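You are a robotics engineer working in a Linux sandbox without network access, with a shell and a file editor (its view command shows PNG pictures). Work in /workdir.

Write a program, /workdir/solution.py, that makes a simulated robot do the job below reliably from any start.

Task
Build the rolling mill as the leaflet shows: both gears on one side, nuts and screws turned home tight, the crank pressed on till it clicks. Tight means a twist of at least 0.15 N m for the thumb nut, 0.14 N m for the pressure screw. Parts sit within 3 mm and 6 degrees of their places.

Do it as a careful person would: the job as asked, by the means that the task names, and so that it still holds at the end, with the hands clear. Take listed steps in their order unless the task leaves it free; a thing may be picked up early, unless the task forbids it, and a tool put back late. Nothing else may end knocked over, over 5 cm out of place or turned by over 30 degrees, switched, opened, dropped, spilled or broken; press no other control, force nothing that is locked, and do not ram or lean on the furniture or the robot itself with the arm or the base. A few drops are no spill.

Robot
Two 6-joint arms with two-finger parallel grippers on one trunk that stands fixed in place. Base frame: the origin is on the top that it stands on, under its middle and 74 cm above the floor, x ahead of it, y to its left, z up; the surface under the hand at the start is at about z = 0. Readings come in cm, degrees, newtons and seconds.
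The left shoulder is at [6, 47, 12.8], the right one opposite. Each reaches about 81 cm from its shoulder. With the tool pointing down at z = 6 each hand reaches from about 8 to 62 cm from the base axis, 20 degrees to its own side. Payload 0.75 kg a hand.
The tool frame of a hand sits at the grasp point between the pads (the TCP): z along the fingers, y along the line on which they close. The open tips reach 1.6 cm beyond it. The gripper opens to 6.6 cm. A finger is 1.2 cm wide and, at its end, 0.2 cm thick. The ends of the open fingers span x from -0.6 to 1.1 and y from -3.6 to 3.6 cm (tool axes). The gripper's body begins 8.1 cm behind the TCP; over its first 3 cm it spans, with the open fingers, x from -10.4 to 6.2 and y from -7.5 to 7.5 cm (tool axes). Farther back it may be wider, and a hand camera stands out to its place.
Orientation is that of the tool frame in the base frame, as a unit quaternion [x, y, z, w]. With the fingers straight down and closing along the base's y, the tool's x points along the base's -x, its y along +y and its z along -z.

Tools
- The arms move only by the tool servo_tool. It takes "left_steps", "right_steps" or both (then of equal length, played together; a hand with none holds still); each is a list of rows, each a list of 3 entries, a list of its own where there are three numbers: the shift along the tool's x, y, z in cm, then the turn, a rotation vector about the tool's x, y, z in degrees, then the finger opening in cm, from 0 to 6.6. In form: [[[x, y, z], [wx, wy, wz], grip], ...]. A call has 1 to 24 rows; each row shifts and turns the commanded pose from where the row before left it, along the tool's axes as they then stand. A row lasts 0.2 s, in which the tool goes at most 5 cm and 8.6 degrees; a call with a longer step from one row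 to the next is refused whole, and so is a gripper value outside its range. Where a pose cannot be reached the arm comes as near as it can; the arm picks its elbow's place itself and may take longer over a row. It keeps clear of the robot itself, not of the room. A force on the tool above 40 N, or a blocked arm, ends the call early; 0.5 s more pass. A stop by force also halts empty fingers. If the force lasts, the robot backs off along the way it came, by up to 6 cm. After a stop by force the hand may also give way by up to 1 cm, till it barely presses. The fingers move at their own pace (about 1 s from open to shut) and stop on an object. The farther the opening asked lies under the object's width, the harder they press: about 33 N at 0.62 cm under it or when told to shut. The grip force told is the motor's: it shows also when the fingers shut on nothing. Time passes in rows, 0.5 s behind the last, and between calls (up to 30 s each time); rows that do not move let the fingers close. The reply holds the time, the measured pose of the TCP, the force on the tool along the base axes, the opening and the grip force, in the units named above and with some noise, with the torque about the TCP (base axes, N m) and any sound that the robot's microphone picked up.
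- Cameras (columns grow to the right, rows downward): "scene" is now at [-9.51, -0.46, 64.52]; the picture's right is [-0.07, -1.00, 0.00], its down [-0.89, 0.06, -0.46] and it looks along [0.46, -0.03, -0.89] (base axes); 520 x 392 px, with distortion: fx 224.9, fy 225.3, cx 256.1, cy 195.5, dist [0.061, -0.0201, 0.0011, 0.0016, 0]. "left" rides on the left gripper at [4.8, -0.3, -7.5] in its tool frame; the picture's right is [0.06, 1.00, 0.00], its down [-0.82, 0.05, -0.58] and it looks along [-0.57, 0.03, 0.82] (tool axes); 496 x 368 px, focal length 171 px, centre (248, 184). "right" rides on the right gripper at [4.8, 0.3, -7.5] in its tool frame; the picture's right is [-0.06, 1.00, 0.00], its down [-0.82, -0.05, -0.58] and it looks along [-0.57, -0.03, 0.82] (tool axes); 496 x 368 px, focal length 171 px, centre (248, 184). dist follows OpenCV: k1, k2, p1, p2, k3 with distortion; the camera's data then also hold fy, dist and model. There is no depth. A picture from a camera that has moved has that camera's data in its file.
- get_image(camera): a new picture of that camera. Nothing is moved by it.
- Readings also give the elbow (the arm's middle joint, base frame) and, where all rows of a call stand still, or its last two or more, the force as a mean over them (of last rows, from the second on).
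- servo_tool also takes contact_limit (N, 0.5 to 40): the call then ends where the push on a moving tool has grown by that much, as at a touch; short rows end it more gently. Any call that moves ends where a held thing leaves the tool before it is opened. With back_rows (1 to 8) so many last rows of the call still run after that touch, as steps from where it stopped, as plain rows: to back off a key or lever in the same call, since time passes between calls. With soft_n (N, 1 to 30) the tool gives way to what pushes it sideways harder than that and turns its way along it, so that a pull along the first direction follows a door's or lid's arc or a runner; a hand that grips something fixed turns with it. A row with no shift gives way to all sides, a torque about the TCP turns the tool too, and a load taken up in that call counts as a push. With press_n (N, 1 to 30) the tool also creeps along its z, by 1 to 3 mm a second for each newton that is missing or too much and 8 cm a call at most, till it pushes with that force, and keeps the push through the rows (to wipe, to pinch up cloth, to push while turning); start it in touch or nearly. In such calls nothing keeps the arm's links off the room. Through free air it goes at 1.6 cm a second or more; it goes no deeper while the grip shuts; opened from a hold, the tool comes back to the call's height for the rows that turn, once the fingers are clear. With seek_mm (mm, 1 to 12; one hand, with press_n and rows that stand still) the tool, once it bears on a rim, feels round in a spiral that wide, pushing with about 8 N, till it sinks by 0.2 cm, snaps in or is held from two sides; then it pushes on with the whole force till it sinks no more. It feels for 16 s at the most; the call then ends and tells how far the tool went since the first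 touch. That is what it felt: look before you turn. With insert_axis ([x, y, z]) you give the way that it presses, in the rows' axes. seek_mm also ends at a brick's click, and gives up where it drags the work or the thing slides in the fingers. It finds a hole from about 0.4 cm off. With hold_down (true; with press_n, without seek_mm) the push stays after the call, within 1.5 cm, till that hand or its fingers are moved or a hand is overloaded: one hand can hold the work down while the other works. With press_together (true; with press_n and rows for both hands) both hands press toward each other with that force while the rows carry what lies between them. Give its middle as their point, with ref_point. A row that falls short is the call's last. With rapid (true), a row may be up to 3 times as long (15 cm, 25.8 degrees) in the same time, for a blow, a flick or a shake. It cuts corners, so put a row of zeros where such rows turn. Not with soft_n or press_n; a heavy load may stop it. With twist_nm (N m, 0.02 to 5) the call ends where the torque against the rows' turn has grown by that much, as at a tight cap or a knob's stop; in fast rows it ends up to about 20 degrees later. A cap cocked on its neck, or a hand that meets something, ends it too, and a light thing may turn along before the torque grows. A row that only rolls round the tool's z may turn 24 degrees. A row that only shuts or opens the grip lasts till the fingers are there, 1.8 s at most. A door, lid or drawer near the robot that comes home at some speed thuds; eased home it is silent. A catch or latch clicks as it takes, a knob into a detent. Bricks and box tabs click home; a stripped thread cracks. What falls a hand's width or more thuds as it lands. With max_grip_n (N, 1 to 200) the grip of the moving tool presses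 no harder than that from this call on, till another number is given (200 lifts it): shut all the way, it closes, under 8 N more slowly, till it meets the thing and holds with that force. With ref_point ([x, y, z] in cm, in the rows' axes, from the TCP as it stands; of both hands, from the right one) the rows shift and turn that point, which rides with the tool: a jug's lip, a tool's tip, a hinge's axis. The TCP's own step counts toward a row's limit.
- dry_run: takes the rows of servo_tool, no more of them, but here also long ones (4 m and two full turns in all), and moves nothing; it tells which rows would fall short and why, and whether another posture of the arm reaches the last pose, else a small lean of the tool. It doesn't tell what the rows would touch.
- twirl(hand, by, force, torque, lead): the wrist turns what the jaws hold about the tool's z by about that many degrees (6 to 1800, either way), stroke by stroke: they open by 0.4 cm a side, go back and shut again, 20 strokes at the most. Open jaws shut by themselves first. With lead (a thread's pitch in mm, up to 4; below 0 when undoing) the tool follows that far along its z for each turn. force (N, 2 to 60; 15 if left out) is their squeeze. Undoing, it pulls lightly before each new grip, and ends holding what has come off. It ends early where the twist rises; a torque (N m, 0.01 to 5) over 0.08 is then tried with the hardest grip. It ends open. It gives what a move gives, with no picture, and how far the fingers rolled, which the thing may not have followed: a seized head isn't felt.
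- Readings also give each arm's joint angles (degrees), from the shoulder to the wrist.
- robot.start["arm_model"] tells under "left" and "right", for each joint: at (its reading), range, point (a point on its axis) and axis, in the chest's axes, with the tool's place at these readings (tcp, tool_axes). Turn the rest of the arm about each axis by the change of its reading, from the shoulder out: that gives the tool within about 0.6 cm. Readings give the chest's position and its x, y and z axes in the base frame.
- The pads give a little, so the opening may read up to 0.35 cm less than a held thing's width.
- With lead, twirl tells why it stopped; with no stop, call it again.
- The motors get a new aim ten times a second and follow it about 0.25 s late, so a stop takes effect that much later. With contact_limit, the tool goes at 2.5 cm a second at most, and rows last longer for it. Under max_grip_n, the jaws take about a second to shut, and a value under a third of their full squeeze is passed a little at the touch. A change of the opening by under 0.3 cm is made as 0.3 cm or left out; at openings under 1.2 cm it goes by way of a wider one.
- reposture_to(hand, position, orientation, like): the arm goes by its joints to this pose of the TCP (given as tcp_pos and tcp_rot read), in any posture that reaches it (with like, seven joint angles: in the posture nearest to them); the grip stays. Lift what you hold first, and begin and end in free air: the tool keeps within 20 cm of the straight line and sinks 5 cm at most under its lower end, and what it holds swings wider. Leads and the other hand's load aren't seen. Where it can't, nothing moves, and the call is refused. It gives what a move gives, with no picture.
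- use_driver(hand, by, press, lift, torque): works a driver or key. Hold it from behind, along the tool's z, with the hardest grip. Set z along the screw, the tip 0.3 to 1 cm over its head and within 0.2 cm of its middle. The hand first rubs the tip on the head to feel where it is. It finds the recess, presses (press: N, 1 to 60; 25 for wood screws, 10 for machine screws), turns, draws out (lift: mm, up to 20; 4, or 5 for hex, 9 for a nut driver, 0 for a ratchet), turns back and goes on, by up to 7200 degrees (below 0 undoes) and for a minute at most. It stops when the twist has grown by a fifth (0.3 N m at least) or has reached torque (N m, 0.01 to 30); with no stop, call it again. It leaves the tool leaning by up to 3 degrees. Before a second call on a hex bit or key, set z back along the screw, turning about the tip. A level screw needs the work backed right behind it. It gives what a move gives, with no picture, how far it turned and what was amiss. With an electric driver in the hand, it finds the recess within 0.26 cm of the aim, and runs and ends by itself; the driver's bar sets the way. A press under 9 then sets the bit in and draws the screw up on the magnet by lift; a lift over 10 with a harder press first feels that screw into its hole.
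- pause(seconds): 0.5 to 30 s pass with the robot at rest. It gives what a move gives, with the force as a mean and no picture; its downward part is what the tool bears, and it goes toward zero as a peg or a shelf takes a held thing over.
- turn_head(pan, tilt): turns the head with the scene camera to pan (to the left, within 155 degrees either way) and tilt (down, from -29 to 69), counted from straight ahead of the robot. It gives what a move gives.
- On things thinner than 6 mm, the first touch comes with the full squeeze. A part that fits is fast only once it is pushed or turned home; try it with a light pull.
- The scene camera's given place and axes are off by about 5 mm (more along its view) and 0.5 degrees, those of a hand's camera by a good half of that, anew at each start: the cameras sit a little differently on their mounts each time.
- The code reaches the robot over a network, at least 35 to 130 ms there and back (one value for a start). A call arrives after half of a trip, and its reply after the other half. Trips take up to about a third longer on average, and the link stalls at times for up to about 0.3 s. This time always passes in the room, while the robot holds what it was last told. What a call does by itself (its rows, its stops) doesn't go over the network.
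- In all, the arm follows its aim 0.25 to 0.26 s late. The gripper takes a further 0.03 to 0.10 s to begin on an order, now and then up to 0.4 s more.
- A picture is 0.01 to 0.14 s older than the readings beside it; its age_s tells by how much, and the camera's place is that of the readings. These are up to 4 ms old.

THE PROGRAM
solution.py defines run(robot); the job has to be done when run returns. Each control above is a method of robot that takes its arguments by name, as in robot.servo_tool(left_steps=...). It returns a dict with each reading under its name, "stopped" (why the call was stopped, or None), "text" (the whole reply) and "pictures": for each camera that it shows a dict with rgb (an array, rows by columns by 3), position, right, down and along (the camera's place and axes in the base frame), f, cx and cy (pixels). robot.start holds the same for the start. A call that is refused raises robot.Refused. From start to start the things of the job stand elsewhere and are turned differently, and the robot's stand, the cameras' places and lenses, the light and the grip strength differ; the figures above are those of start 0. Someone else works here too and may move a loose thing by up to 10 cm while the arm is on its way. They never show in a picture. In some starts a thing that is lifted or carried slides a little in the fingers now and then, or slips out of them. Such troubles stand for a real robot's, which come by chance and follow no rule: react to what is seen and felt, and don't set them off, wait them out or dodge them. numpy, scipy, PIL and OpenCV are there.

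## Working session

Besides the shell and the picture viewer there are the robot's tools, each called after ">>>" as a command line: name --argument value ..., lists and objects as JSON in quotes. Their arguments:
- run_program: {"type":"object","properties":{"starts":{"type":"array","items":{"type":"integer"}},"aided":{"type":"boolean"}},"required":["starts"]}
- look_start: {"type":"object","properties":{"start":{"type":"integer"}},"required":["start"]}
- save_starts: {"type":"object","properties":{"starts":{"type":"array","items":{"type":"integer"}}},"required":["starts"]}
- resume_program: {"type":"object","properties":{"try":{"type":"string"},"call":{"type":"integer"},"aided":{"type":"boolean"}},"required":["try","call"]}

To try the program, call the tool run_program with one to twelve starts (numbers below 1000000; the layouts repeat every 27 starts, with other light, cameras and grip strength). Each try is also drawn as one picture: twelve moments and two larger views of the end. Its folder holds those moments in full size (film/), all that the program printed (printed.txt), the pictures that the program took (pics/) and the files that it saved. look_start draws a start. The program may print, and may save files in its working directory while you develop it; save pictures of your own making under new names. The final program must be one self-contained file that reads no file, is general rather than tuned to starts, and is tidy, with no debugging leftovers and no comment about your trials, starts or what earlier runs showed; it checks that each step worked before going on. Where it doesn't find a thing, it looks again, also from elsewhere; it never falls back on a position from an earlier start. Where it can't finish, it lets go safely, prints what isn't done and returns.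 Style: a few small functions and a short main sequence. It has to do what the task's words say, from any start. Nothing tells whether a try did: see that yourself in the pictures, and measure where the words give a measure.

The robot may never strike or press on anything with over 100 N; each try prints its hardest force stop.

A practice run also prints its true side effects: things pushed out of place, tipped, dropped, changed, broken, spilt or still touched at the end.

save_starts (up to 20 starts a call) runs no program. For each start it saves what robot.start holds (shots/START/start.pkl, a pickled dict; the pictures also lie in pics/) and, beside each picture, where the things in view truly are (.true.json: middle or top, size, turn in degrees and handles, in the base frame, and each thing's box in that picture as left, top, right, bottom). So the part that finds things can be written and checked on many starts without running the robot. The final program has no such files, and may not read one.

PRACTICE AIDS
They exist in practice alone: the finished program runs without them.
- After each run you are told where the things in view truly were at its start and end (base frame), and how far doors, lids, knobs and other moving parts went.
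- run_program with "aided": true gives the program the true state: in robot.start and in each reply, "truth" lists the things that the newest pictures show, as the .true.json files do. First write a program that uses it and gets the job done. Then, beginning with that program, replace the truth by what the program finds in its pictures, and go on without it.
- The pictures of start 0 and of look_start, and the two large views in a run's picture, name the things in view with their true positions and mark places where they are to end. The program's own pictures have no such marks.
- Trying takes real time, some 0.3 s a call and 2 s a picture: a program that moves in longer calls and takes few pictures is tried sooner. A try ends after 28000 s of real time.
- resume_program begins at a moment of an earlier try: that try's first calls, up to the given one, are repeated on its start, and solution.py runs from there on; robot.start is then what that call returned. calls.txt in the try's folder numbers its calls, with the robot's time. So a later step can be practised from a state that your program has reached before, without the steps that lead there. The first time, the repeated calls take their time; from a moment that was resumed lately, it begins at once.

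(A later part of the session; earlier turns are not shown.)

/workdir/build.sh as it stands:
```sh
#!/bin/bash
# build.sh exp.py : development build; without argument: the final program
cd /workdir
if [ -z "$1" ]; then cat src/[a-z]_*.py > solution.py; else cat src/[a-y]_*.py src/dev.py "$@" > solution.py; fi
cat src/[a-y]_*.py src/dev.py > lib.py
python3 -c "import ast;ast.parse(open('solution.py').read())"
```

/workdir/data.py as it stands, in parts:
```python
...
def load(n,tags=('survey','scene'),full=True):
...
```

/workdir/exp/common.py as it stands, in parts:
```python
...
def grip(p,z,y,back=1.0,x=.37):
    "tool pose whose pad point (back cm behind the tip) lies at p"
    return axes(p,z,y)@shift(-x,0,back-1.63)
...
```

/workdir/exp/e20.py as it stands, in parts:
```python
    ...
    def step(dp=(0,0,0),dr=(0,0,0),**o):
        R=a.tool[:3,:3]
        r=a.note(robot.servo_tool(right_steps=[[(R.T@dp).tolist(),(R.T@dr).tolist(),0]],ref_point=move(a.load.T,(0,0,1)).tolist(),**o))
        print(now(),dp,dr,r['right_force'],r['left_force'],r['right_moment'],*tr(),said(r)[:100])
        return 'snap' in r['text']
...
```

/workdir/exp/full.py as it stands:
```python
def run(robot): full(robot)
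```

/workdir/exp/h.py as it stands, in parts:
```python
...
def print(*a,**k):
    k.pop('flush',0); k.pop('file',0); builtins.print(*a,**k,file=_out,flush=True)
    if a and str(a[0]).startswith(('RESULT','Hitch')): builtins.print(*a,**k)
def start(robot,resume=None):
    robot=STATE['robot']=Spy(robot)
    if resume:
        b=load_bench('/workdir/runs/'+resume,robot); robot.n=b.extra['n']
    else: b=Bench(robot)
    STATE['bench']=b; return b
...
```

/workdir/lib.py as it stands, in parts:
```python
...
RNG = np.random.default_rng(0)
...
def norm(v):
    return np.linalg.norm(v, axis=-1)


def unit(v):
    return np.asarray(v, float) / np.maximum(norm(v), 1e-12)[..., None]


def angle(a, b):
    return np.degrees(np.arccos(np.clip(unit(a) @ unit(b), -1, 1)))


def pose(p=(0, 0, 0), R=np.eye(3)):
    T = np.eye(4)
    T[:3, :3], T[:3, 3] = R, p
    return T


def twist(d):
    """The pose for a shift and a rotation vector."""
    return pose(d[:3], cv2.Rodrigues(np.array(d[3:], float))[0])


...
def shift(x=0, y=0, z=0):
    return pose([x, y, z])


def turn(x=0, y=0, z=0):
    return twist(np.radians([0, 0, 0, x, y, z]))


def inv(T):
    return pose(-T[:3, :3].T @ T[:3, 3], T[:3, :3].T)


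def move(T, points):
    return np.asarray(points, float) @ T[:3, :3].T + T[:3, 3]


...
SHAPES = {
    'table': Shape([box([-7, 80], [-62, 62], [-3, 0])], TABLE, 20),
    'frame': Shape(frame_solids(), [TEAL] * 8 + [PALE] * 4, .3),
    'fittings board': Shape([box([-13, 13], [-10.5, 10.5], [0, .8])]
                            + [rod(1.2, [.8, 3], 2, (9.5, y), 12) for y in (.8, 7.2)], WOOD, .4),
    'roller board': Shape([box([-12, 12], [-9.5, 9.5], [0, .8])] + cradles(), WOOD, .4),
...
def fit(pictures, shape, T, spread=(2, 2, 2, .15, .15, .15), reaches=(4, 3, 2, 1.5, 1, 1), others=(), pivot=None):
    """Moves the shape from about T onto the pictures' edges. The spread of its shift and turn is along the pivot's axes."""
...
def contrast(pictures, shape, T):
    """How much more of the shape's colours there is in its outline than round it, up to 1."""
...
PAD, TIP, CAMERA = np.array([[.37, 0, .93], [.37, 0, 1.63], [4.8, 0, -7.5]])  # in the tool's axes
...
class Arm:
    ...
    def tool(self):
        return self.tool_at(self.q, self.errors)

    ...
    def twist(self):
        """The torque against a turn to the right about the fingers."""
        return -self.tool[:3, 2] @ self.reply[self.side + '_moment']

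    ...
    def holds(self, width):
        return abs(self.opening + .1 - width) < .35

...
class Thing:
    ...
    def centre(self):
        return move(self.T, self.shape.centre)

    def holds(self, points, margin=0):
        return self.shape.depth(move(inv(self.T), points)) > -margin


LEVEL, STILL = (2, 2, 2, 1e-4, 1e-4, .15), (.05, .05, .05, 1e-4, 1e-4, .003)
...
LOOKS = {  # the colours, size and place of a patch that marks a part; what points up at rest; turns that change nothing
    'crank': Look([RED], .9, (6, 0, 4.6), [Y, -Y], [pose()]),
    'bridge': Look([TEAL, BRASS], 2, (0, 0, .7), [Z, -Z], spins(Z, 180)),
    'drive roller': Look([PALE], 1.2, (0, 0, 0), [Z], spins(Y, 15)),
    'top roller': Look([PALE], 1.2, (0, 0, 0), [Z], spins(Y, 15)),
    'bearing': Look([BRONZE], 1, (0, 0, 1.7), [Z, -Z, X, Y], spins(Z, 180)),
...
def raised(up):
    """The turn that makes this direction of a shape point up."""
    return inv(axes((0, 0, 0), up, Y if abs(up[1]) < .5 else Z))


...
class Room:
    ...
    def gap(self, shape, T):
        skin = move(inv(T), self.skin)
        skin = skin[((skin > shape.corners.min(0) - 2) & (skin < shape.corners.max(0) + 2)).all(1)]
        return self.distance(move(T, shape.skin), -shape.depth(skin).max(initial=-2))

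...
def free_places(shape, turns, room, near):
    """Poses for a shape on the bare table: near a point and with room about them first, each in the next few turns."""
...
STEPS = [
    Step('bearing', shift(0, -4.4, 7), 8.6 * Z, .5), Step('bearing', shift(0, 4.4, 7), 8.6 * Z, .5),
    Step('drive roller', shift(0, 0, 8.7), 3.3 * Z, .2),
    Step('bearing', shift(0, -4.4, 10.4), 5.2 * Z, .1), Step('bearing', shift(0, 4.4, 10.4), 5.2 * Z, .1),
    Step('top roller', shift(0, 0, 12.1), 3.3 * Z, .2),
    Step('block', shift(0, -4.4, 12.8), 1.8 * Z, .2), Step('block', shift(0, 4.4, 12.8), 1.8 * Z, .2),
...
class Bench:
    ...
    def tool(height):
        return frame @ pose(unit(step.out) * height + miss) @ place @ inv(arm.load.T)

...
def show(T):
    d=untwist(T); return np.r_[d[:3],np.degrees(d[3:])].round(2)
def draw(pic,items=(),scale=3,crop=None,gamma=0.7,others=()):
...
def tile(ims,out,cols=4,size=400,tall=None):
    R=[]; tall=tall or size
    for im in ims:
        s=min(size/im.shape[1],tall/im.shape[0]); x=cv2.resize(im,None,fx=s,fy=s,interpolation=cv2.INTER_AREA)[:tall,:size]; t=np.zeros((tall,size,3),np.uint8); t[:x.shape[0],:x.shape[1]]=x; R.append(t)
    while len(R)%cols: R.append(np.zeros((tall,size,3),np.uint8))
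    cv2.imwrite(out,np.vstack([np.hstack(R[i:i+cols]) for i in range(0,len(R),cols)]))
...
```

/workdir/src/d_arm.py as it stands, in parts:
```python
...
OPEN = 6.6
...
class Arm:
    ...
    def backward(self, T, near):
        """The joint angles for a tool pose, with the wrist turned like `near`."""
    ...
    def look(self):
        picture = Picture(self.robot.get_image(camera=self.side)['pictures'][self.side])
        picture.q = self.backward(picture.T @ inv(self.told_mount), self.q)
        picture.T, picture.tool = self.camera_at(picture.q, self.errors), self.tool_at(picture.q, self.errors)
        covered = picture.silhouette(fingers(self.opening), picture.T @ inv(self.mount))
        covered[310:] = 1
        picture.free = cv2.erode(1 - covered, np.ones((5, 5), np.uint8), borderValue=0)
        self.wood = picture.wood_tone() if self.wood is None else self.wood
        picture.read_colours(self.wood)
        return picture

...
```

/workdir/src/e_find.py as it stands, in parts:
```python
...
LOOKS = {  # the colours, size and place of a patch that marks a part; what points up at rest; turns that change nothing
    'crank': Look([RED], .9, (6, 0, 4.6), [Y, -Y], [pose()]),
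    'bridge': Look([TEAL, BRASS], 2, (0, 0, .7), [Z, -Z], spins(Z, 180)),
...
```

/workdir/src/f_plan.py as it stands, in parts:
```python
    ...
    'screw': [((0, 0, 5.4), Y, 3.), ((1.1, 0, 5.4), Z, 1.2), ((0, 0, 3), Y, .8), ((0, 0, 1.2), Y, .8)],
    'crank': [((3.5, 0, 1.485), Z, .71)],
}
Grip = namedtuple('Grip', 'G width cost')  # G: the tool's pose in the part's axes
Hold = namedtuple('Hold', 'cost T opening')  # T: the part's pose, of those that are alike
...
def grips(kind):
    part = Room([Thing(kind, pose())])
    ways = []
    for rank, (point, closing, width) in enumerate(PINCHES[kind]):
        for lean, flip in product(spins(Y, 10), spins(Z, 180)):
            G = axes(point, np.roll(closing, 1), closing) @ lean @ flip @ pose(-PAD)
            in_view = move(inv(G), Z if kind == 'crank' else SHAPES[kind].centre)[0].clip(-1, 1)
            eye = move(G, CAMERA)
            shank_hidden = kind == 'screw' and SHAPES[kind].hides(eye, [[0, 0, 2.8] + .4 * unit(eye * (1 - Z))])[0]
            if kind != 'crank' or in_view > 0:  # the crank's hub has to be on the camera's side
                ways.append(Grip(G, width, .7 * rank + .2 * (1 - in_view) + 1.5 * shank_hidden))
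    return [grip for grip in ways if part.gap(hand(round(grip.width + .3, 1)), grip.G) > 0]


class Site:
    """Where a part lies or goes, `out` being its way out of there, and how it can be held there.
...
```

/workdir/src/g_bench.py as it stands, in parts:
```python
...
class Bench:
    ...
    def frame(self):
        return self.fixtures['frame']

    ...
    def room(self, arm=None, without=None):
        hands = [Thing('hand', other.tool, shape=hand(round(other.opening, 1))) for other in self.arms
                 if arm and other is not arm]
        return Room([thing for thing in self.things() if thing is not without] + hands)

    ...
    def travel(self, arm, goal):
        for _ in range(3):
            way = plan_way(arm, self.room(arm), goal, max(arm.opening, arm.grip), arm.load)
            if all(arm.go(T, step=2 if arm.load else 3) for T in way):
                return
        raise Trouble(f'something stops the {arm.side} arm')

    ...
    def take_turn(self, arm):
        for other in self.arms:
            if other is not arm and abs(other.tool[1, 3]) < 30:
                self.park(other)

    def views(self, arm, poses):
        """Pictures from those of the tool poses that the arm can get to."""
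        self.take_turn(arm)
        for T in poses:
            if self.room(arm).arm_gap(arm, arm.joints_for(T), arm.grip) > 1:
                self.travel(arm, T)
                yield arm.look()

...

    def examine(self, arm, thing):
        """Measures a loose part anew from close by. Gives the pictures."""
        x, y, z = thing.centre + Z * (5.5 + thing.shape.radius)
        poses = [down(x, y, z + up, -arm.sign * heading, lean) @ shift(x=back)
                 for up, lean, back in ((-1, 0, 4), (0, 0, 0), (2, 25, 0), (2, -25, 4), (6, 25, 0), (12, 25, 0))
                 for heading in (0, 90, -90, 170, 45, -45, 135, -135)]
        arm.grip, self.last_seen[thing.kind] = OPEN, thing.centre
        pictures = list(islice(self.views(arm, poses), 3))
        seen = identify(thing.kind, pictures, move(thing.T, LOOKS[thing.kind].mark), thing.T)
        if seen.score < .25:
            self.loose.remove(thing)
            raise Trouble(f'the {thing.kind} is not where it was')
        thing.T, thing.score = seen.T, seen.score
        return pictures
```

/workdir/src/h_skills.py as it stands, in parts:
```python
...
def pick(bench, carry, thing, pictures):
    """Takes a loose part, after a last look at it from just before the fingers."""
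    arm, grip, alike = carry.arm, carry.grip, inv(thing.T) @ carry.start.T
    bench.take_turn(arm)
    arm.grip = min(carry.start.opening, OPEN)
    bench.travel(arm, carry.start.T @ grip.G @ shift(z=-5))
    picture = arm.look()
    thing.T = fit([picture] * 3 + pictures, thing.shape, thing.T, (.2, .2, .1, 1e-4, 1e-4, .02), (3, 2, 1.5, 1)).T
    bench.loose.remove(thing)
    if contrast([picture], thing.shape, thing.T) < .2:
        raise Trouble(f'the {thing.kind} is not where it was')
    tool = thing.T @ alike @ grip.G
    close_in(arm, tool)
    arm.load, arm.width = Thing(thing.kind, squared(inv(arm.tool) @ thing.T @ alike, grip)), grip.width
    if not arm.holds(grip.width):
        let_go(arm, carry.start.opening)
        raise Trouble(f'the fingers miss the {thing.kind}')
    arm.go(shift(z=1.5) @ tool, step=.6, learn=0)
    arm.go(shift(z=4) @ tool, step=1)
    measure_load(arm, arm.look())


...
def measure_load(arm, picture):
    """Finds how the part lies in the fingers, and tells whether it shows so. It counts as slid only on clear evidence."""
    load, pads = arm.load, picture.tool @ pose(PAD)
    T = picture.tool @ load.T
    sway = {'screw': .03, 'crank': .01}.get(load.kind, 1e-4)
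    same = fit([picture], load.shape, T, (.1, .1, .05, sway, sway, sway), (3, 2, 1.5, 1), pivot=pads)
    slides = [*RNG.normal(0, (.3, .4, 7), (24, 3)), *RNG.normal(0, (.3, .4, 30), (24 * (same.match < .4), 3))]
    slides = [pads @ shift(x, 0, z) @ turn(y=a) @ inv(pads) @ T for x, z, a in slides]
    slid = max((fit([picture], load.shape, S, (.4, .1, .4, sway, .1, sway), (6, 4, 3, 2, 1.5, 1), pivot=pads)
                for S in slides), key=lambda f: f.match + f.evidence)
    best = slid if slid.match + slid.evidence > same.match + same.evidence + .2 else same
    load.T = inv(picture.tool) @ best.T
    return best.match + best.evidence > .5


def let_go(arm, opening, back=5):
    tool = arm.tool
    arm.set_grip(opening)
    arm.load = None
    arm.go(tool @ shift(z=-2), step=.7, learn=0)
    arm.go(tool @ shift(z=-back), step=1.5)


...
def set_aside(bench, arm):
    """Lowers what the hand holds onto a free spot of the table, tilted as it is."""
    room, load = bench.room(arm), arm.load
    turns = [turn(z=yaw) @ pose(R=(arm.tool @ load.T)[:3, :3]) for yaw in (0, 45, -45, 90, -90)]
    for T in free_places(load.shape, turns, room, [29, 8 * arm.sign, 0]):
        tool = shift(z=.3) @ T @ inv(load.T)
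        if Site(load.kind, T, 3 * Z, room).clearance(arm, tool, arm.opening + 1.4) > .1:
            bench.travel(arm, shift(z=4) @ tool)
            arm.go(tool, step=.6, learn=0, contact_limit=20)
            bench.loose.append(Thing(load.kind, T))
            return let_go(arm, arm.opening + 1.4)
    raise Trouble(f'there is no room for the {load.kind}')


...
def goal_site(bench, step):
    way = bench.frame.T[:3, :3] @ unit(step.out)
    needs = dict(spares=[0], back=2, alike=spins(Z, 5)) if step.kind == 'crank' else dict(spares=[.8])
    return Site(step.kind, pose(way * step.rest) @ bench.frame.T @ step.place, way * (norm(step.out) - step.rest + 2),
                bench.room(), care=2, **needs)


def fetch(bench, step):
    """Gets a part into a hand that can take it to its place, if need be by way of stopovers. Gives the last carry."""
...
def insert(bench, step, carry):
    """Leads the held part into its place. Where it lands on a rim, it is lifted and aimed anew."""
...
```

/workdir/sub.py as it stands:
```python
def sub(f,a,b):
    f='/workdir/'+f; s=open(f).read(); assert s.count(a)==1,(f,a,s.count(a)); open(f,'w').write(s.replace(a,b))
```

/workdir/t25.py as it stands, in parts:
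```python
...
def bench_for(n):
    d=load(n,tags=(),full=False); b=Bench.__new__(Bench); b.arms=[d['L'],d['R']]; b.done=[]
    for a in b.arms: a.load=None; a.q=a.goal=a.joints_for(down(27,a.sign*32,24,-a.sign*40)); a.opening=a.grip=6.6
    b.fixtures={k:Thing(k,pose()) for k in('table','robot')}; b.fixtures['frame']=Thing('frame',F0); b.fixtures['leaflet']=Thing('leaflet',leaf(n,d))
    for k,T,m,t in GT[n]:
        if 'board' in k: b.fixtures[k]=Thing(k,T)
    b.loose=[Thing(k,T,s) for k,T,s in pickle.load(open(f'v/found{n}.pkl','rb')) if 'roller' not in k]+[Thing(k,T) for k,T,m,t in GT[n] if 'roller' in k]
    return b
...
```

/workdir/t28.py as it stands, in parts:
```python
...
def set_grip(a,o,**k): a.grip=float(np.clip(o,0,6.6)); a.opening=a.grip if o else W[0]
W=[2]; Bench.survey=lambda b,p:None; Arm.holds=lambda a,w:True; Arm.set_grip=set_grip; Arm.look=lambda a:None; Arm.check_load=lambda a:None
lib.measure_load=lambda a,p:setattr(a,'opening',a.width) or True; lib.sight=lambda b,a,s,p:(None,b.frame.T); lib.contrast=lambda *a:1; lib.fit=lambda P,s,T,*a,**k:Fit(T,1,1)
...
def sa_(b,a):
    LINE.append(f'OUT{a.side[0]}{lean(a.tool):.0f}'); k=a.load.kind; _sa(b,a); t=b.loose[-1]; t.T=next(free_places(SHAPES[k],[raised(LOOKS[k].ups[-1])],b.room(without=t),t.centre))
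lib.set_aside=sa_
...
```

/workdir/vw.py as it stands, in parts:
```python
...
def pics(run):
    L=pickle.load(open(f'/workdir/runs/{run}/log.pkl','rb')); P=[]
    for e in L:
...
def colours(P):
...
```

View /workdir/v/a.png

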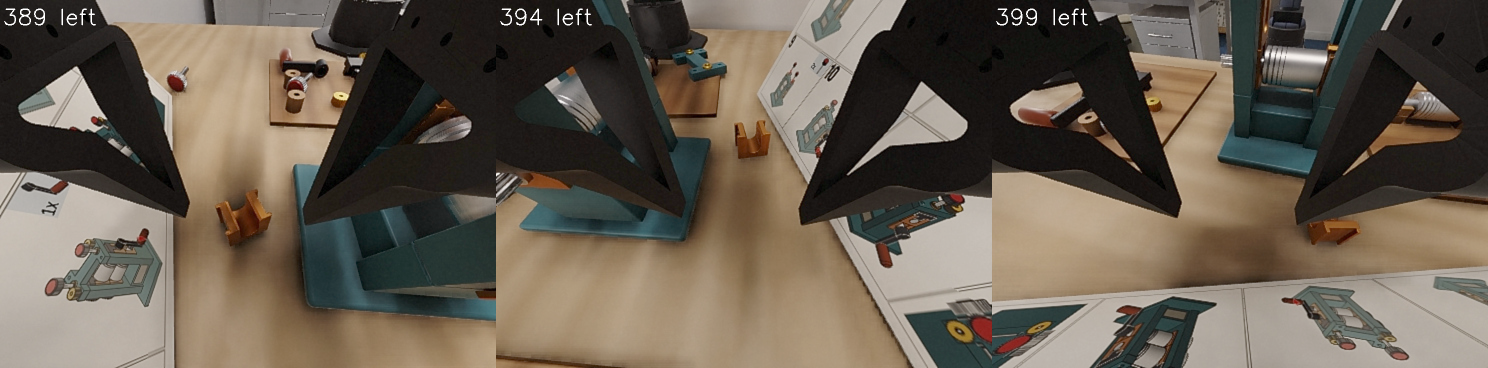

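```bash
cd /workdir && export OMP_NUM_THREADS=1 OPENBLAS_NUM_THREADS=1; python3 vw.py 046_start12 944 960 full;  sed -n '/checkpoint 11 /,/checkpoint 12 /p' runs/046_start12/log.txt | grep -v "^overview\|torque grew\|TROUBLE\|seat" | cut -c1-190 | head -40
```

```text
[946, 951, 958]
== checkpoint 11 [938 t1692 cpu275]
  examined [946 t1711 cpu277] right screw [ 25.64 -21.3    2.5 ] up [1. 0. 0.] 0.36 3
  pick [946 t1711 cpu296] right screw lean 10>10 cost 6.1 to [29.61 -8.97  1.51]
   closed [955 t1745 cpu297] 2.86 lean 10 off [ 0.05 -0.07 -0.1 ]
   load [958 t1748 cpu297] moved [  4.54   0.09   1.92   1.39 -51.95   0.81] est [ 25.09 -20.53   4.25] tilt 38.1 TRUE [25.6, -21.1, 6.3] 90 -148.0
   picked [958 t1748 cpu297] 2.86 vs plan [  4.46   0.09   2.02   1.39 -52.16   0.81]
Hitch: the right arm has no clear way
== checkpoint trouble [958 t1748 cpu297]
  set aside [958 t1748 cpu297] right
   let go [962 t1756 cpu298] [ 12.19 -11.84   0.56 -24.72  33.53  74.41] [1.3, 1.0, 2.0]
   JUDGE 21.67 False 
  examined [987 t1800 cpu306] left screw [30.07 -8.71  1.46] up [0.81 0.59 0.01] 0.42 3
  pick [987 t1800 cpu362] left screw lean 40>50 cost 5.9 to [17.5 -2.5 15.7]
   closed [995 t1842 cpu362] 2.86 lean 40 off [ 0.07 -0.06 -0.05]
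   load [998 t1844 cpu362] moved [ 0.07  0.    0.06  0.38  0.09 -0.19] est [29.88 -8.61  4.93] tilt 89.2 TRUE [30.0, -8.5, 4.9] 89 173.0
   picked [998 t1844 cpu362] 2.86 vs plan [-0.01  0.    0.1   0.38  0.22 -0.19]
   load [1002 t1854 cpu363] moved [ 0.01  0.02 -0.01  0.2   0.06 -0.1 ] est [17.68 -2.48 21.45] tilt 0.2 TRUE [17.7, -2.4, 21.4] 0 131.0
   sight [1002 t1854 cpu364] top [-0.02 -0.15  0.   -0.01 -0.03 -0.18]
   aimed [1007 t1864 cpu364] [-0.03 -0.02  0.07]
     push [1008 t1865 cpu364] [-0.    0.    2.25] [ 0.02 -0.03  2.4 ] [-1.2, 1.0, 4.6]
     push [1009 t1866 cpu364] [-0.   0.   1.6] [-0.01 -0.01  1.63] [0.1, -2.0, 1.4]
     push [1010 t1867 cpu364] [-0.  -0.   0.6] [0.01 0.01 0.74] [0.1, -0.1, 1.0]
   let go [1010 t1867 cpu364] [  0.01  -4.39  15.74   0.25  -0.12 -45.2 ] [0.1, -0.1, 1.0]
   JUDGE 0.61 True 
   aimed [1029 t1897 cpu369] [ 0.02  0.07 -0.1 ]
   aimed [1037 t1914 cpu370] [-0.05 -0.01 -0.09]
   aimed [1048 t1940 cpu372] [-0.01 -0.04  0.12]
   aimed [1054 t1954 cpu373] [ 0.04 -0.01 -0.09]
   aimed [1061 t1964 cpu374] [-0.03  0.03 -0.04]
   snug [1064 t1967 cpu374] 0.327 33.0
   let go [1064 t1967 cpu374] None [2.0, 0.0, -0.6]
   TRUE [17.5, -2.5, 18.1] off 0.14 frame ([17.5, 2.0, 8.9], -90.0, 0)
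== checkpoint 12 [1067 t1970 cpu374]
```

View /workdir/v/a.png

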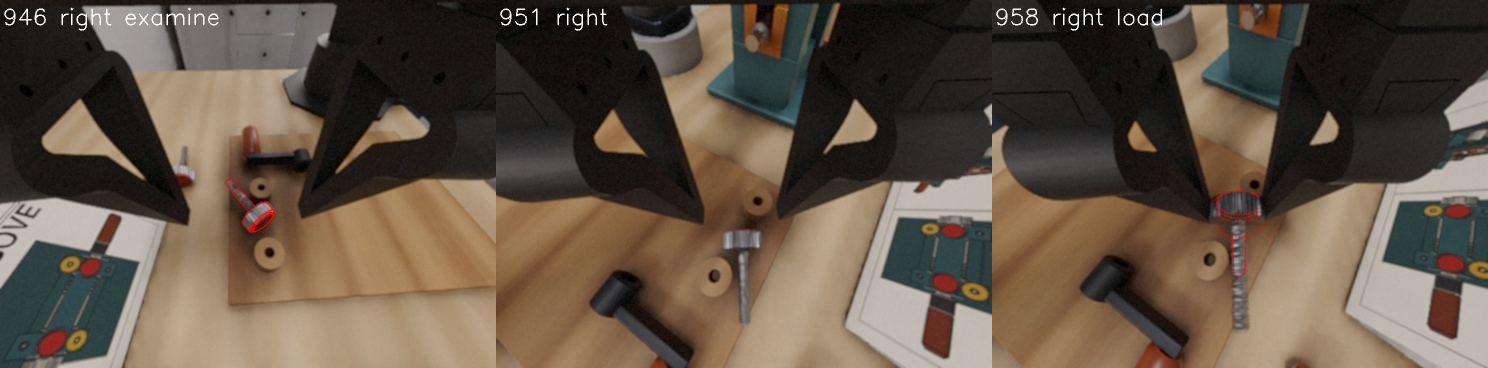

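```bash
cd /workdir && export OMP_NUM_THREADS=1 OPENBLAS_NUM_THREADS=1; cat > t55.py <<'E'
from vw import *
P=pics('046_start12'); p=colours([q for q in P if q.n==958])[0]; kind,Tw=p.items[0]; s=SHAPES[kind]
d=np.array([4.54,0.09,1.92,1.39,-51.95,0.81]); d[3:]=np.radians(d[3:]); T=Tw@inv(twist(d)); pads=p.tool@pose(PAD); sway=.03
same=fit([p],s,T,(.1,.1,.05,sway,sway,sway),(3,2,1.5,1),pivot=pads); w=fit([p],s,Tw,STILL,(1,1))
print(same[1:],contrast([p],s,same.T),w[1:],contrast([p],s,Tw))
slides = [pads @ shift(x, 0, z) @ turn(y=a) @ inv(pads) @ T for x, z, a in RNG.normal(0, (.3, .4, 7), (24, 3))]
F=sorted((fit([p], s, S, (.4, .1, .4, sway, .1, sway), (6, 4, 3, 2, 1.5, 1), pivot=pads) for S in slides), key=lambda f: -f.match - f.evidence)
for f in F[:5]: print(show(inv(pads)@f.T@inv(T)@pads),f[1:],contrast([p],s,f.T))
tile([draw(p,[(kind,X_)],5,(200,170,300,310+40)) if 0 else draw(p,[(kind,X_)],5,(200,20,300,200)) for X_ in (T,same.T,F[0].T,Tw)],'v/a.png',4,360,640)
E
python3 t55.py
```

```text
(np.float32(0.30902332), np.float32(0.08208446)) 0.3823744864286691 (np.float32(0.47961646), np.float32(0.22922248)) 0.1765378885675328
[-0.03  0.06  0.46 -0.14  5.    0.81] (np.float32(0.48276907), np.float32(0.17084238)) 0.38820840680607127
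[ 0.02  0.06  0.15 -0.27 -5.06  0.99] (np.float32(0.4461597), np.float32(0.18559112)) 0.3808166134663117
[-0.04  0.05  0.51 -0.27  6.26  0.96] (np.float32(0.46392798), np.float32(0.16412678)) 0.3866517566428513
[-0.32  0.02  0.76 -0.25  0.69  1.35] (np.float32(0.448212), np.float32(0.14879595)) 0.37043907561639905
[ 0.17  0.08 -0.03  0.05 -3.19  0.83] (np.float32(0.40010184), np.float32(0.15458286)) 0.4131999435056235
```

View /workdir/v/a.png

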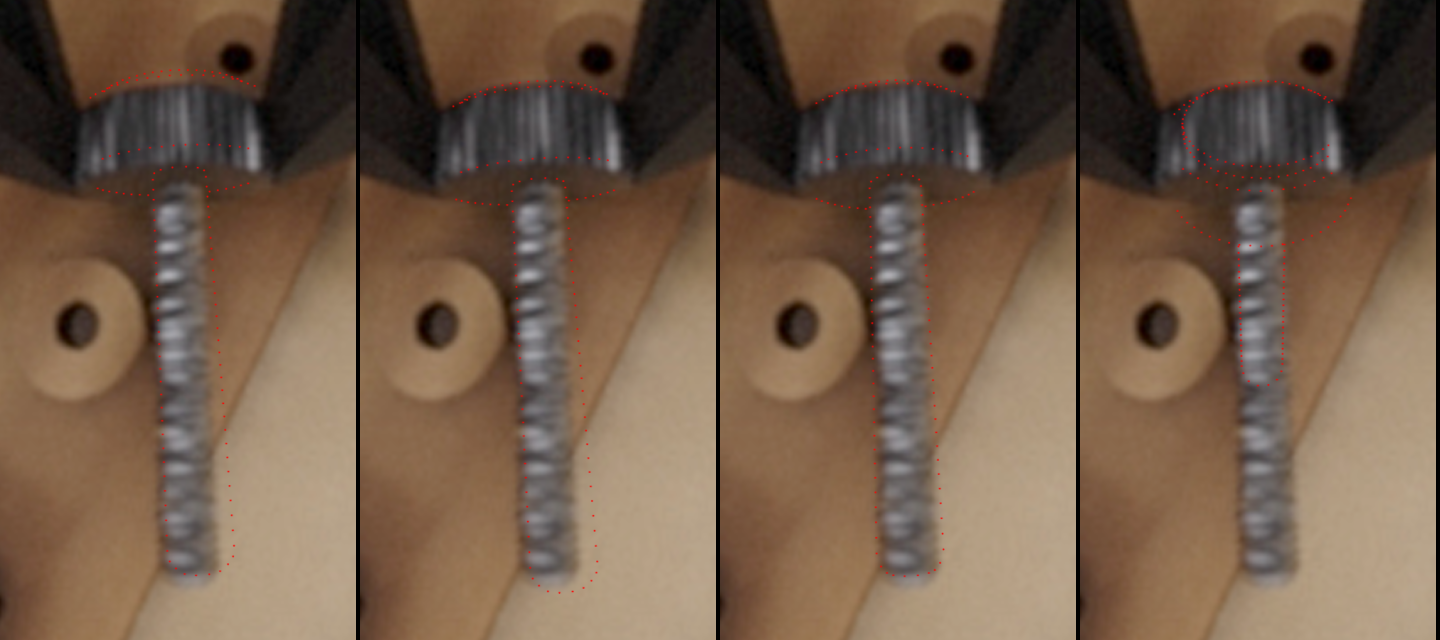

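```bash
cd /workdir && export OMP_NUM_THREADS=1 OPENBLAS_NUM_THREADS=1; cat > t56.py <<'E'
from vw import *
import re,glob
NAMES={'bearing':'bronze bearing','block':'pressure block','bridge':'mill bridge','nut':'thumb nut','screw':'pressure screw','crank':'mill crank'}
for run in sys.argv[1:]:
    P={p.n:p for p in pics(run)}; out=[]
    for l in open(f'runs/{run}/log.txt'):
        m=re.match(r'   load \[(\d+) .*?moved \[(.*?)\]',l)
        if not m: continue
        p=colours([P[int(m[1])]])[0]; kind,Tw=p.items[0]; s=SHAPES[kind]; d=np.array(m[2].split(),float); d[3:]=np.radians(d[3:]); T=Tw@inv(twist(d)); pads=p.tool@pose(PAD)
        sway = {'screw': .03, 'crank': .01}.get(kind, 1e-4)
        same=fit([p],s,T,(.1,.1,.05,sway,sway,sway),(3,2,1.5,1),pivot=pads)
        slides = [*RNG.normal(0, (.3, .4, 7), (24, 3)), *RNG.normal(0, (.3, .4, 30), (24 * (same.match < .4), 3))]
        slides = [pads @ shift(x, 0, z) @ turn(y=a) @ inv(pads) @ T for x, z, a in slides]
        F=[same]+[fit([p], s, S, (.4, .1, .4, sway, .1, sway), (6, 4, 3, 2, 1.5, 1), pivot=pads) for S in slides]
        me=np.array([f.match+f.evidence for f in F]); c=np.array([contrast([p],s,f.T) for f in F])
        L=p.truth or []; L=L['things'] if isinstance(L,dict) else L; cen=move(T,s.centre)
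        t=min((t for t in L if t['name']==NAMES.get(kind,kind)),key=lambda t:norm(t['centre']-cen),default=None)
        if t: out.append(dict(run=run,n=p.n,kind=kind,me=me,c=c,ev=np.array([f.evidence for f in F]),tilt=np.array([angle(f.T[:3,2],Z) for f in F]),cen=np.array([move(f.T,s.centre) for f in F]),rot=np.array([show(inv(pads)@f.T@inv(T)@pads)[4] for f in F]),tt=t['tilt'],tc=np.array(t['centre'])))
    pickle.dump(out,open(f'v/ml_{run}.pkl','wb'))
E
(python3 t56.py 046_start9 046_start12 046_start16 046_start19 038_start22 038_start5 038_start14 & python3 t56.py 046_start20 046_start21 046_start23 046_start24 038_start18 038_start17; wait); cat > t57.py <<'E'
import pickle,glob,numpy as np
D=sum([pickle.load(open(f,'rb')) for f in sorted(glob.glob('v/ml_*.pkl'))],[]); D=[d for d in D if 'roller' not in d['kind']]; print(len(D))
def pick(d,w,th):
    m=d['me']+w*d['c']; m[0]+=th; return m.argmax()
for w in (0,.5,1,2,3):
  for th in (.1,.2,.3):
    e=np.array([abs(d['tilt'][pick(d,w,th)]-d['tt']) for d in D]); c=np.array([np.linalg.norm(d['cen'][pick(d,w,th)]-d['tc']) for d in D]); print(w,th,'tilt>3',(e>3).sum(),'>6',(e>6).sum(),'>12',(e>12).sum(),'mean %.2f'%e.clip(0,15).mean(),'pos>.4',(c>.4).sum(),'>.6',(c>.6).sum(),'%.3f'%c.clip(0,1).mean())
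for d in D:
    a,b=pick(d,0,.2),pick(d,2,.2)
    if max(abs(d['tilt'][a]-d['tt']),abs(d['tilt'][b]-d['tt']))>4: print(d['run'],d['n'],d['kind'],'true',d['tt'],'same %.0f old %.0f new %.0f'%tuple(d['tilt'][[0,a,b]]),d['me'][[0,a,b]].round(2),d['c'][[0,a,b]].round(2))
E
python3 t57.py
```

```text
Still running in the background as job /tmp/bash_jobs.1000/4d37712557de (pid 11470).
```

```bash
cd /workdir && cat > ed.py <<'E'
from sub import sub
sub('src/e_find.py',"""(6, 0, 4.6), [Y, -Y], [pose()]),""","""(6, 0, 4.6), [Y, -Y, unit([-.2, 0, 1])], [pose()]),""")
sub('src/f_plan.py',"""    'crank': [((3.5, 0, 1.485), Z, .71)],""","""    'crank': [((3.5, 0, 1.485), Z, .71), ((6, 0, 5), X, 2.34), ((6, 0, 6.6), X, 2.34)],""")
sub('src/f_plan.py',"""Grip = namedtuple('Grip', 'G width cost')  # G: the tool's pose in the part's axes""",
"""Grip = namedtuple('Grip', 'G width cost fitting')  # G: the tool's pose in the part's axes; fitting: good for putting it on""")
sub('src/f_plan.py',"""            if kind != 'crank' or in_view > 0:  # the crank's hub has to be on the camera's side
                ways.append(Grip(G, width, .7 * rank + .2 * (1 - in_view) + 1.5 * shank_hidden))
""","""            fitting = kind != 'crank' or (rank == 0 and in_view > 0)  # by its arm, with the hub on the camera's side
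            ways.append(Grip(G, width, .7 * rank + .2 * (1 - in_view) + 1.5 * shank_hidden, fitting))
""")
sub('src/h_skills.py',"""    return Site(step.kind, pose(way * step.rest) @ bench.frame.T @ step.place, way * (norm(step.out) - step.rest + 2),
                bench.room(), care=2, **needs)
""","""    site = Site(step.kind, pose(way * step.rest) @ bench.frame.T @ step.place, way * (norm(step.out) - step.rest + 2),
                bench.room(), care=4 if step.kind == 'nut' else 2, **needs)
    site.costs[[not grip.fitting for grip in grips(step.kind)]] = np.inf
    return site
""")
sub('src/g_bench.py',"""    def examine(self, arm, thing):
        \"\"\"Measures a loose part anew from close by. Gives the pictures.\"\"\"
        x, y, z""","""    def close_views(self, arm, thing):
        x, y, z""")
sub('src/g_bench.py',"""        pictures = list(islice(self.views(arm, poses), 3))
        seen =""","""        return list(islice(self.views(arm, poses), 3))

    def examine(self, arm, thing):
        \"\"\"Measures a loose part anew from close by. Gives the pictures.\"\"\"
        pictures = self.close_views(arm, thing)
        seen =""")
sub('src/d_arm.py',"""        picture.q = self.backward(picture.T @ inv(self.told_mount), self.q)
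""","""        picture.side, picture.q = self.side, self.backward(picture.T @ inv(self.told_mount), self.q)
""")
sub('src/h_skills.py',"""    bench.take_turn(arm)
    arm.grip = min(carry.start.opening, OPEN)
""","""    if pictures[0].side != arm.side:
        pictures = bench.close_views(arm, thing)
        thing.T = fit(pictures, thing.shape, thing.T, (.4, .4, .3, 1e-4, 1e-4, .02), (6, 4, 3, 2, 1.5, 1)).T
    arm.grip = min(carry.start.opening, OPEN)
""")
sub('src/h_skills.py',"""    bench.travel(arm, carry.start.T @ grip.G @ shift(z=-5))
""","""    bench.travel(arm, thing.T @ alike @ grip.G @ shift(z=-5))
""")
sub('src/h_skills.py',"thing.shape, thing.T) < .2:","thing.shape, thing.T) < .1:")
E
python3 ed.py; sed -n 18,40p src/h_skills.py
```

```text
    arm, grip, alike = carry.arm, carry.grip, inv(thing.T) @ carry.start.T
    if pictures[0].side != arm.side:
        pictures = bench.close_views(arm, thing)
        thing.T = fit(pictures, thing.shape, thing.T, (.4, .4, .3, 1e-4, 1e-4, .02), (6, 4, 3, 2, 1.5, 1)).T
    arm.grip = min(carry.start.opening, OPEN)
    bench.travel(arm, thing.T @ alike @ grip.G @ shift(z=-5))
    picture = arm.look()
    thing.T = fit([picture] * 3 + pictures, thing.shape, thing.T, (.2, .2, .1, 1e-4, 1e-4, .02), (3, 2, 1.5, 1)).T
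    bench.loose.remove(thing)
    if contrast([picture], thing.shape, thing.T) < .1:
        raise Trouble(f'the {thing.kind} is not where it was')
    tool = thing.T @ alike @ grip.G
    close_in(arm, tool)
    arm.load, arm.width = Thing(thing.kind, squared(inv(arm.tool) @ thing.T @ alike, grip)), grip.width
    if not arm.holds(grip.width):
        let_go(arm, carry.start.opening)
        raise Trouble(f'the fingers miss the {thing.kind}')
    arm.go(shift(z=1.5) @ tool, step=.6, learn=0)
    arm.go(shift(z=4) @ tool, step=1)
    measure_load(arm, arm.look())


def squared(G, grip):
```

```bash
cat /tmp/bash_jobs.1000/4d37712557de/stdout /tmp/bash_jobs.1000/4d37712557de/stderr
```

```text
319
0 0.1 tilt>3 14 >6 4 >12 1 mean 0.79 pos>.4 22 >.6 3 0.215
0 0.2 tilt>3 7 >6 3 >12 1 mean 0.64 pos>.4 21 >.6 2 0.213
0 0.3 tilt>3 5 >6 3 >12 1 mean 0.61 pos>.4 24 >.6 2 0.216
0.5 0.1 tilt>3 13 >6 4 >12 1 mean 0.78 pos>.4 20 >.6 3 0.215
0.5 0.2 tilt>3 7 >6 3 >12 1 mean 0.64 pos>.4 21 >.6 2 0.213
0.5 0.3 tilt>3 5 >6 3 >12 1 mean 0.61 pos>.4 24 >.6 2 0.217
1 0.1 tilt>3 12 >6 4 >12 1 mean 0.77 pos>.4 20 >.6 3 0.214
1 0.2 tilt>3 7 >6 3 >12 1 mean 0.64 pos>.4 21 >.6 2 0.213
1 0.3 tilt>3 5 >6 3 >12 1 mean 0.61 pos>.4 23 >.6 2 0.216
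2 0.1 tilt>3 15 >6 6 >12 2 mean 0.85 pos>.4 23 >.6 8 0.225
2 0.2 tilt>3 12 >6 5 >12 2 mean 0.75 pos>.4 22 >.6 6 0.220
2 0.3 tilt>3 7 >6 3 >12 1 mean 0.65 pos>.4 22 >.6 3 0.217
3 0.1 tilt>3 16 >6 8 >12 3 mean 0.91 pos>.4 27 >.6 12 0.234
3 0.2 tilt>3 13 >6 6 >12 2 mean 0.77 pos>.4 25 >.6 9 0.226
3 0.3 tilt>3 10 >6 5 >12 2 mean 0.72 pos>.4 24 >.6 8 0.226
038_start18 742 nut true 1 same 1 old 1 new 5 [1.19 1.19 1.37] [0.92 0.92 0.93]
038_start18 757 nut true 0 same 0 old 6 new 6 [1.12 1.37 1.37] [0.91 0.93 0.93]
046_start21 1105 nut true 180 same 180 old 169 new 169 [0.68 1.36 1.36] [0.51 0.61 0.61]
046_start21 1110 nut true 100 same 90 old 92 new 92 [1.21 1.47 1.47] [0.9  0.91 0.91]
046_start21 1137 nut true 89 same 89 old 70 new 70 [0.17 1.06 1.06] [0.48 0.56 0.56]
046_start21 1183 nut true 7 same 1 old 2 new 2 [0.32 1.3  1.3 ] [0.89 0.94 0.94]
046_start23 865 nut true 90 same 90 old 85 new 85 [0.77 1.   1.  ] [0.61 0.63 0.63]
046_start23 870 nut true 1 same 0 old 5 new 5 [1.08 1.39 1.39] [0.96 0.96 0.96]
046_start24 1168 screw true 90 same 90 old 90 new 77 [0.72 0.72 0.58] [0.42 0.42 0.63]
046_start9 92 bearing true 4 same 0 old 3 new 9 [0.37 0.79 0.74] [0.45 0.49 0.54]
046_start9 874 screw true 1 same 1 old 1 new 6 [0.78 0.78 0.63] [0.07 0.07 0.32]
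046_start9 889 screw true 1 same 1 old 1 new 9 [0.76 0.76 0.48] [0.03 0.03 0.3 ]
```

```bash
cd /workdir && cat > ed.py <<'E'
from sub import sub
sub('src/h_skills.py',"""    slid = max((fit([picture], load.shape, S, (.4, .1, .4, sway, .1, sway), (6, 4, 3, 2, 1.5, 1), pivot=pads)
                for S in slides), key=lambda f: f.match + f.evidence)
    best = slid if slid.match + slid.evidence > same.match + same.evidence + .2 else same
""","""    slid = [fit([picture], load.shape, S, (.4, .1, .4, sway, .1, sway), (6, 4, 3, 2, 1.5, 1), pivot=pads) for S in slides]
    best = max([same] + slid, key=lambda f: f.match + f.evidence + contrast([picture], load.shape, f.T) + .25 * (f is same))
""")
E
python3 ed.py; ./build.sh exp/h.py exp/full.py; export OMP_NUM_THREADS=1 OPENBLAS_NUM_THREADS=1; cat > t58.py <<'E'
from t28 import *
# dropped crank in random places
class Pic: side=None
for n in eval(sys.argv[1]):
  for up in (2,1):
    b=bench_for(n); b.last_seen={}; LINE=[]; 
    import t28; t28.LINE=LINE
    for a in b.arms: a.last_seen=b.last_seen
    b.done=STEPS[:13]; b.loose=[]; rng=np.random.default_rng(n*3+up); s=SHAPES['crank']
    while True:
        R=turn(z=rng.uniform(0,360))@raised(LOOKS['crank'].ups[up]); T=pose(np.r_[rng.uniform(14,26),rng.uniform(-24,-6),0]-np.r_[move(R,s.centre)[:2],move(R,s.corners)[:,2].min()-.01])@R
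        if n==12 and up==2: R=turn(z=-24)@raised(LOOKS['crank'].ups[up]); T=pose(np.r_[18.2,-7.3,0]-np.r_[move(R,s.centre)[:2],move(R,s.corners)[:,2].min()-.01])@R; break
        if b.room().gap(s,T)>0: break
        T=shift(z=.8)@T
        if b.room().gap(s,T)>0 and b.fixtures['fittings board'].holds([move(T,s.centre)*(1-Z)+.4*Z])[0]: break
    b.loose=[Thing('crank',T)]; st=STEPS[13]; t1=time.time()
    try: c=lib.fetch(b,st); lib.insert(b,st,c); let_go(c.arm,c.arm.width+.8)
    except Trouble as e: LINE.append(f'FAIL({e})')
    print(n,up,move(T,s.centre),'yaw %.0f'%np.degrees(np.arctan2(T[1,0],T[0,0])),*LINE,'%.0fs'%(time.time()-t1),flush=True)
E
python3 - <<'E'
s=open('/workdir/t28.py').read()
s=s.replace("Arm.look=lambda a:None;","Arm.look=lambda a:namedtuple('P','side')(a.side);")
open('/workdir/t28.py','w').write(s)
E
(timeout 560 python3 t58.py "[12,14,1,3,5,7]" > v/o1.txt 2>&1 & timeout 560 python3 t58.py "[18,2,4,6,8,10]" > v/o2.txt 2>&1; wait; cat v/o1.txt v/o2.txt)
```

```text
12 2 [18.2  -7.3   3.21] yaw -24 OUTr30 OUTl0 OUTl0 OUTl0 OUTl0 OUTl0 FAIL(no hand can bring the crank to its place) 122s
12 1 [ 21.94 -22.76   1.99] yaw -107 R20>30:2.9 3s
14 2 [ 17.1  -16.7    4.01] yaw 44 R51>40:8.2 R20>30:2.5 8s
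14 1 [ 14.53 -23.64   1.99] yaw -125 R10>30:3.6 7s
1 2 [ 14.65 -17.1    4.01] yaw 103 R61>30:8.4 R10>30:2.4 8s
1 1 [16.09 -8.31  1.19] yaw -71 R20>30:2.4 3s
3 2 [15.78 -7.29  3.21] yaw 10 R51>40:8.5 R10>30:2.8 12s
3 1 [16.49 -9.09  1.19] yaw -16 R20>30:2.3 3s
5 2 [ 15.93 -13.96   4.01] yaw -56 R51>40:11.4 R0>30:4.4 13s
5 1 [ 24.25 -23.2    1.99] yaw -45 R20>30:3.5 4s
7 2 [21.84 -8.64  3.21] yaw 41 OUTr30 L51>40:16.4 R0>30:3.1 34s
7 1 [ 16.39 -22.41   1.99] yaw 132 R20>30:2.3 3s
18 2 [ 20.53 -19.76   4.01] yaw -99 R51>40:11.0 R0>30:3.0 13s
18 1 [ 18.06 -13.17   1.99] yaw 177 R10>10:5.1 R20>30:2.5 9s
2 2 [ 18.47 -22.07   4.01] yaw 158 OUTr0 L51>40:26.2 L10>10:2.8 R20>30:2.5 40s
2 1 [ 17.64 -18.99   1.99] yaw 168 R20>30:2.3 3s
4 2 [ 16.74 -12.3    3.21] yaw -177 R32>60:28.2 L0>0:3.4 R10>30:2.9 25s
4 1 [24.26 -9.4   1.19] yaw -49 R10>30:2.5 3s
6 2 [ 19.53 -21.81   4.01] yaw 101 R51>40:8.3 R20>30:2.3 7s
6 1 [ 19.2  -16.05   1.99] yaw -137 R20>30:2.5 2s
8 2 [ 16.81 -22.78   4.01] yaw 177 OUTr0 L51>40:9.7 R20>30:2.3 27s
8 1 [ 14.   -20.1    1.99] yaw 58 R20>30:2.2 3s
10 2 [ 20.87 -17.21   4.01] yaw 58 R51>40:8.6 R20>30:2.9 10s
10 1 [ 22.13 -23.29   1.99] yaw 170 R20>30:2.9 2s
```

```bash
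cd /workdir && cat > ed.py <<'E'
from sub import sub
sub('src/h_skills.py',"""    \"\"\"Lowers what the hand holds onto a free spot of the table, tilted as it is.\"\"\"
    room, load = bench.room(arm), arm.load
    turns = [turn(z=yaw) @ pose(R=(arm.tool @ load.T)[:3, :3]) for yaw in (0, 45, -45, 90, -90)]
    for T in free_places(load.shape, turns, room, [29, 8 * arm.sign, 0]):
""","""    \"\"\"Lowers what the hand holds onto a free spot of the table, tilted as it is, but each time elsewhere.\"\"\"
    room, load = bench.room(arm), arm.load
    turns = [turn(z=yaw) @ pose(R=(arm.tool @ load.T)[:3, :3]) for yaw in RNG.permutation([0, 45, -45, 90, -90])]
    for T in free_places(load.shape, turns, room, [29, RNG.uniform(5, 25) * arm.sign, 0]):
""")
sub('t28.py',"t.T=next(free_places(SHAPES[k],[raised(LOOKS[k].ups[-1])],b.room(without=t),t.centre))",
"up=max(LOOKS[k].ups+([-X,-Y] if k in('bearing','block') else []),key=lambda u:t.T[2,:3]@u); up=unit(t.T[2,:3]*(1-Z)) if k in('nut','screw') and not up[2] else up; w=np.cross(t.T[:3,:3]@up,Z); R=twist(np.r_[0,0,0,unit(w)*np.radians(angle(t.T[:3,:3]@up,Z))])@pose(R=t.T[:3,:3]); s=t.shape; t.T=pose(np.r_[t.centre[:2],0]-np.r_[move(R,s.centre)[:2],move(R,s.corners)[:,2].min()])@R; LINE.append('@%.0f,%.0f'%tuple(t.centre[:2]))")
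E
python3 ed.py; ./build.sh exp/h.py exp/full.py; export OMP_NUM_THREADS=1 OPENBLAS_NUM_THREADS=1; sed -i 's/for up in (2,1):/for up in (2,):/' t58.py
(timeout 560 python3 t58.py "[12,7,9,11,13,15,17,19]" > v/o1.txt 2>&1 & timeout 560 python3 t58.py "[2,4,8,22,16,20,21,23,24]" > v/o2.txt 2>&1; wait; cat v/o1.txt v/o2.txt)
```

```text
12 2 [18.2  -7.3   3.21] yaw -24 OUTr30 @32,-26 OUTr0 @32,-26 OUTr0 @30,-6 OUTr0 @30,-8 OUTr0 @30,-4 OUTl0 @32,20 FAIL(no hand can bring the crank to its place) 99s
7 2 [21.84 -8.64  3.21] yaw 41 OUTr30 @32,-24 R51>40:26.0 R10>10:3.4 R10>30:2.5 38s
9 2 [ 20.08 -14.65   4.01] yaw 18 R51>40:8.2 R10>30:2.5 10s
11 2 [ 15.16 -23.98   4.01] yaw -19 R51>40:9.1 R20>30:2.4 6s
13 2 [22.79 -8.5   3.21] yaw -136 OUTr20 @34,-20 OUTr0 @34,-20 OUTr0 @28,-8 OUTr10 @34,-20 OUTr0 @30,-6 OUTr0 @30,-6 FAIL(no hand can bring the crank to its place) 108s
15 2 [ 23.86 -13.     4.01] yaw -161 R51>40:26.8 L10>10:2.7 R20>30:2.4 18s
17 2 [ 22.63 -18.04   4.01] yaw 4 OUTr10 @32,-26 R61>30:27.1 R10>10:2.7 R10>30:2.4 30s
19 2 [ 16.24 -21.11   4.01] yaw 136 R51>40:10.6 R0>30:3.2 9s
2 2 [ 18.47 -22.07   4.01] yaw 158 OUTr0 @34,-30 R51>40:26.6 L10>10:2.8 R20>30:2.5 45s
4 2 [ 16.74 -12.3    3.21] yaw -177 R32>60:28.2 L0>0:3.4 R10>30:2.9 36s
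8 2 [ 16.81 -22.78   4.01] yaw 177 OUTr0 @30,-6 R51>40:8.5 R20>30:2.3 26s
22 2 [ 20.31 -12.98   4.01] yaw 47 R51>40:8.2 R20>30:2.4 10s
16 2 [ 15.5  -21.99   4.01] yaw 118 R61>30:9.5 R0>30:3.2 11s
20 2 [24.49 -9.12  3.21] yaw -175 R41>50:28.9 L10>10:3.0 R20>30:2.5 19s
21 2 [ 14.52 -21.4    4.01] yaw 100 R61>30:27.3 R10>10:2.8 R20>30:2.4 24s
23 2 [ 16.45 -23.18   4.01] yaw -131 R51>40:9.2 R10>30:2.7 8s
24 2 [ 20.78 -14.56   4.01] yaw -119 R51>40:9.0 R0>30:3.1 11s
```

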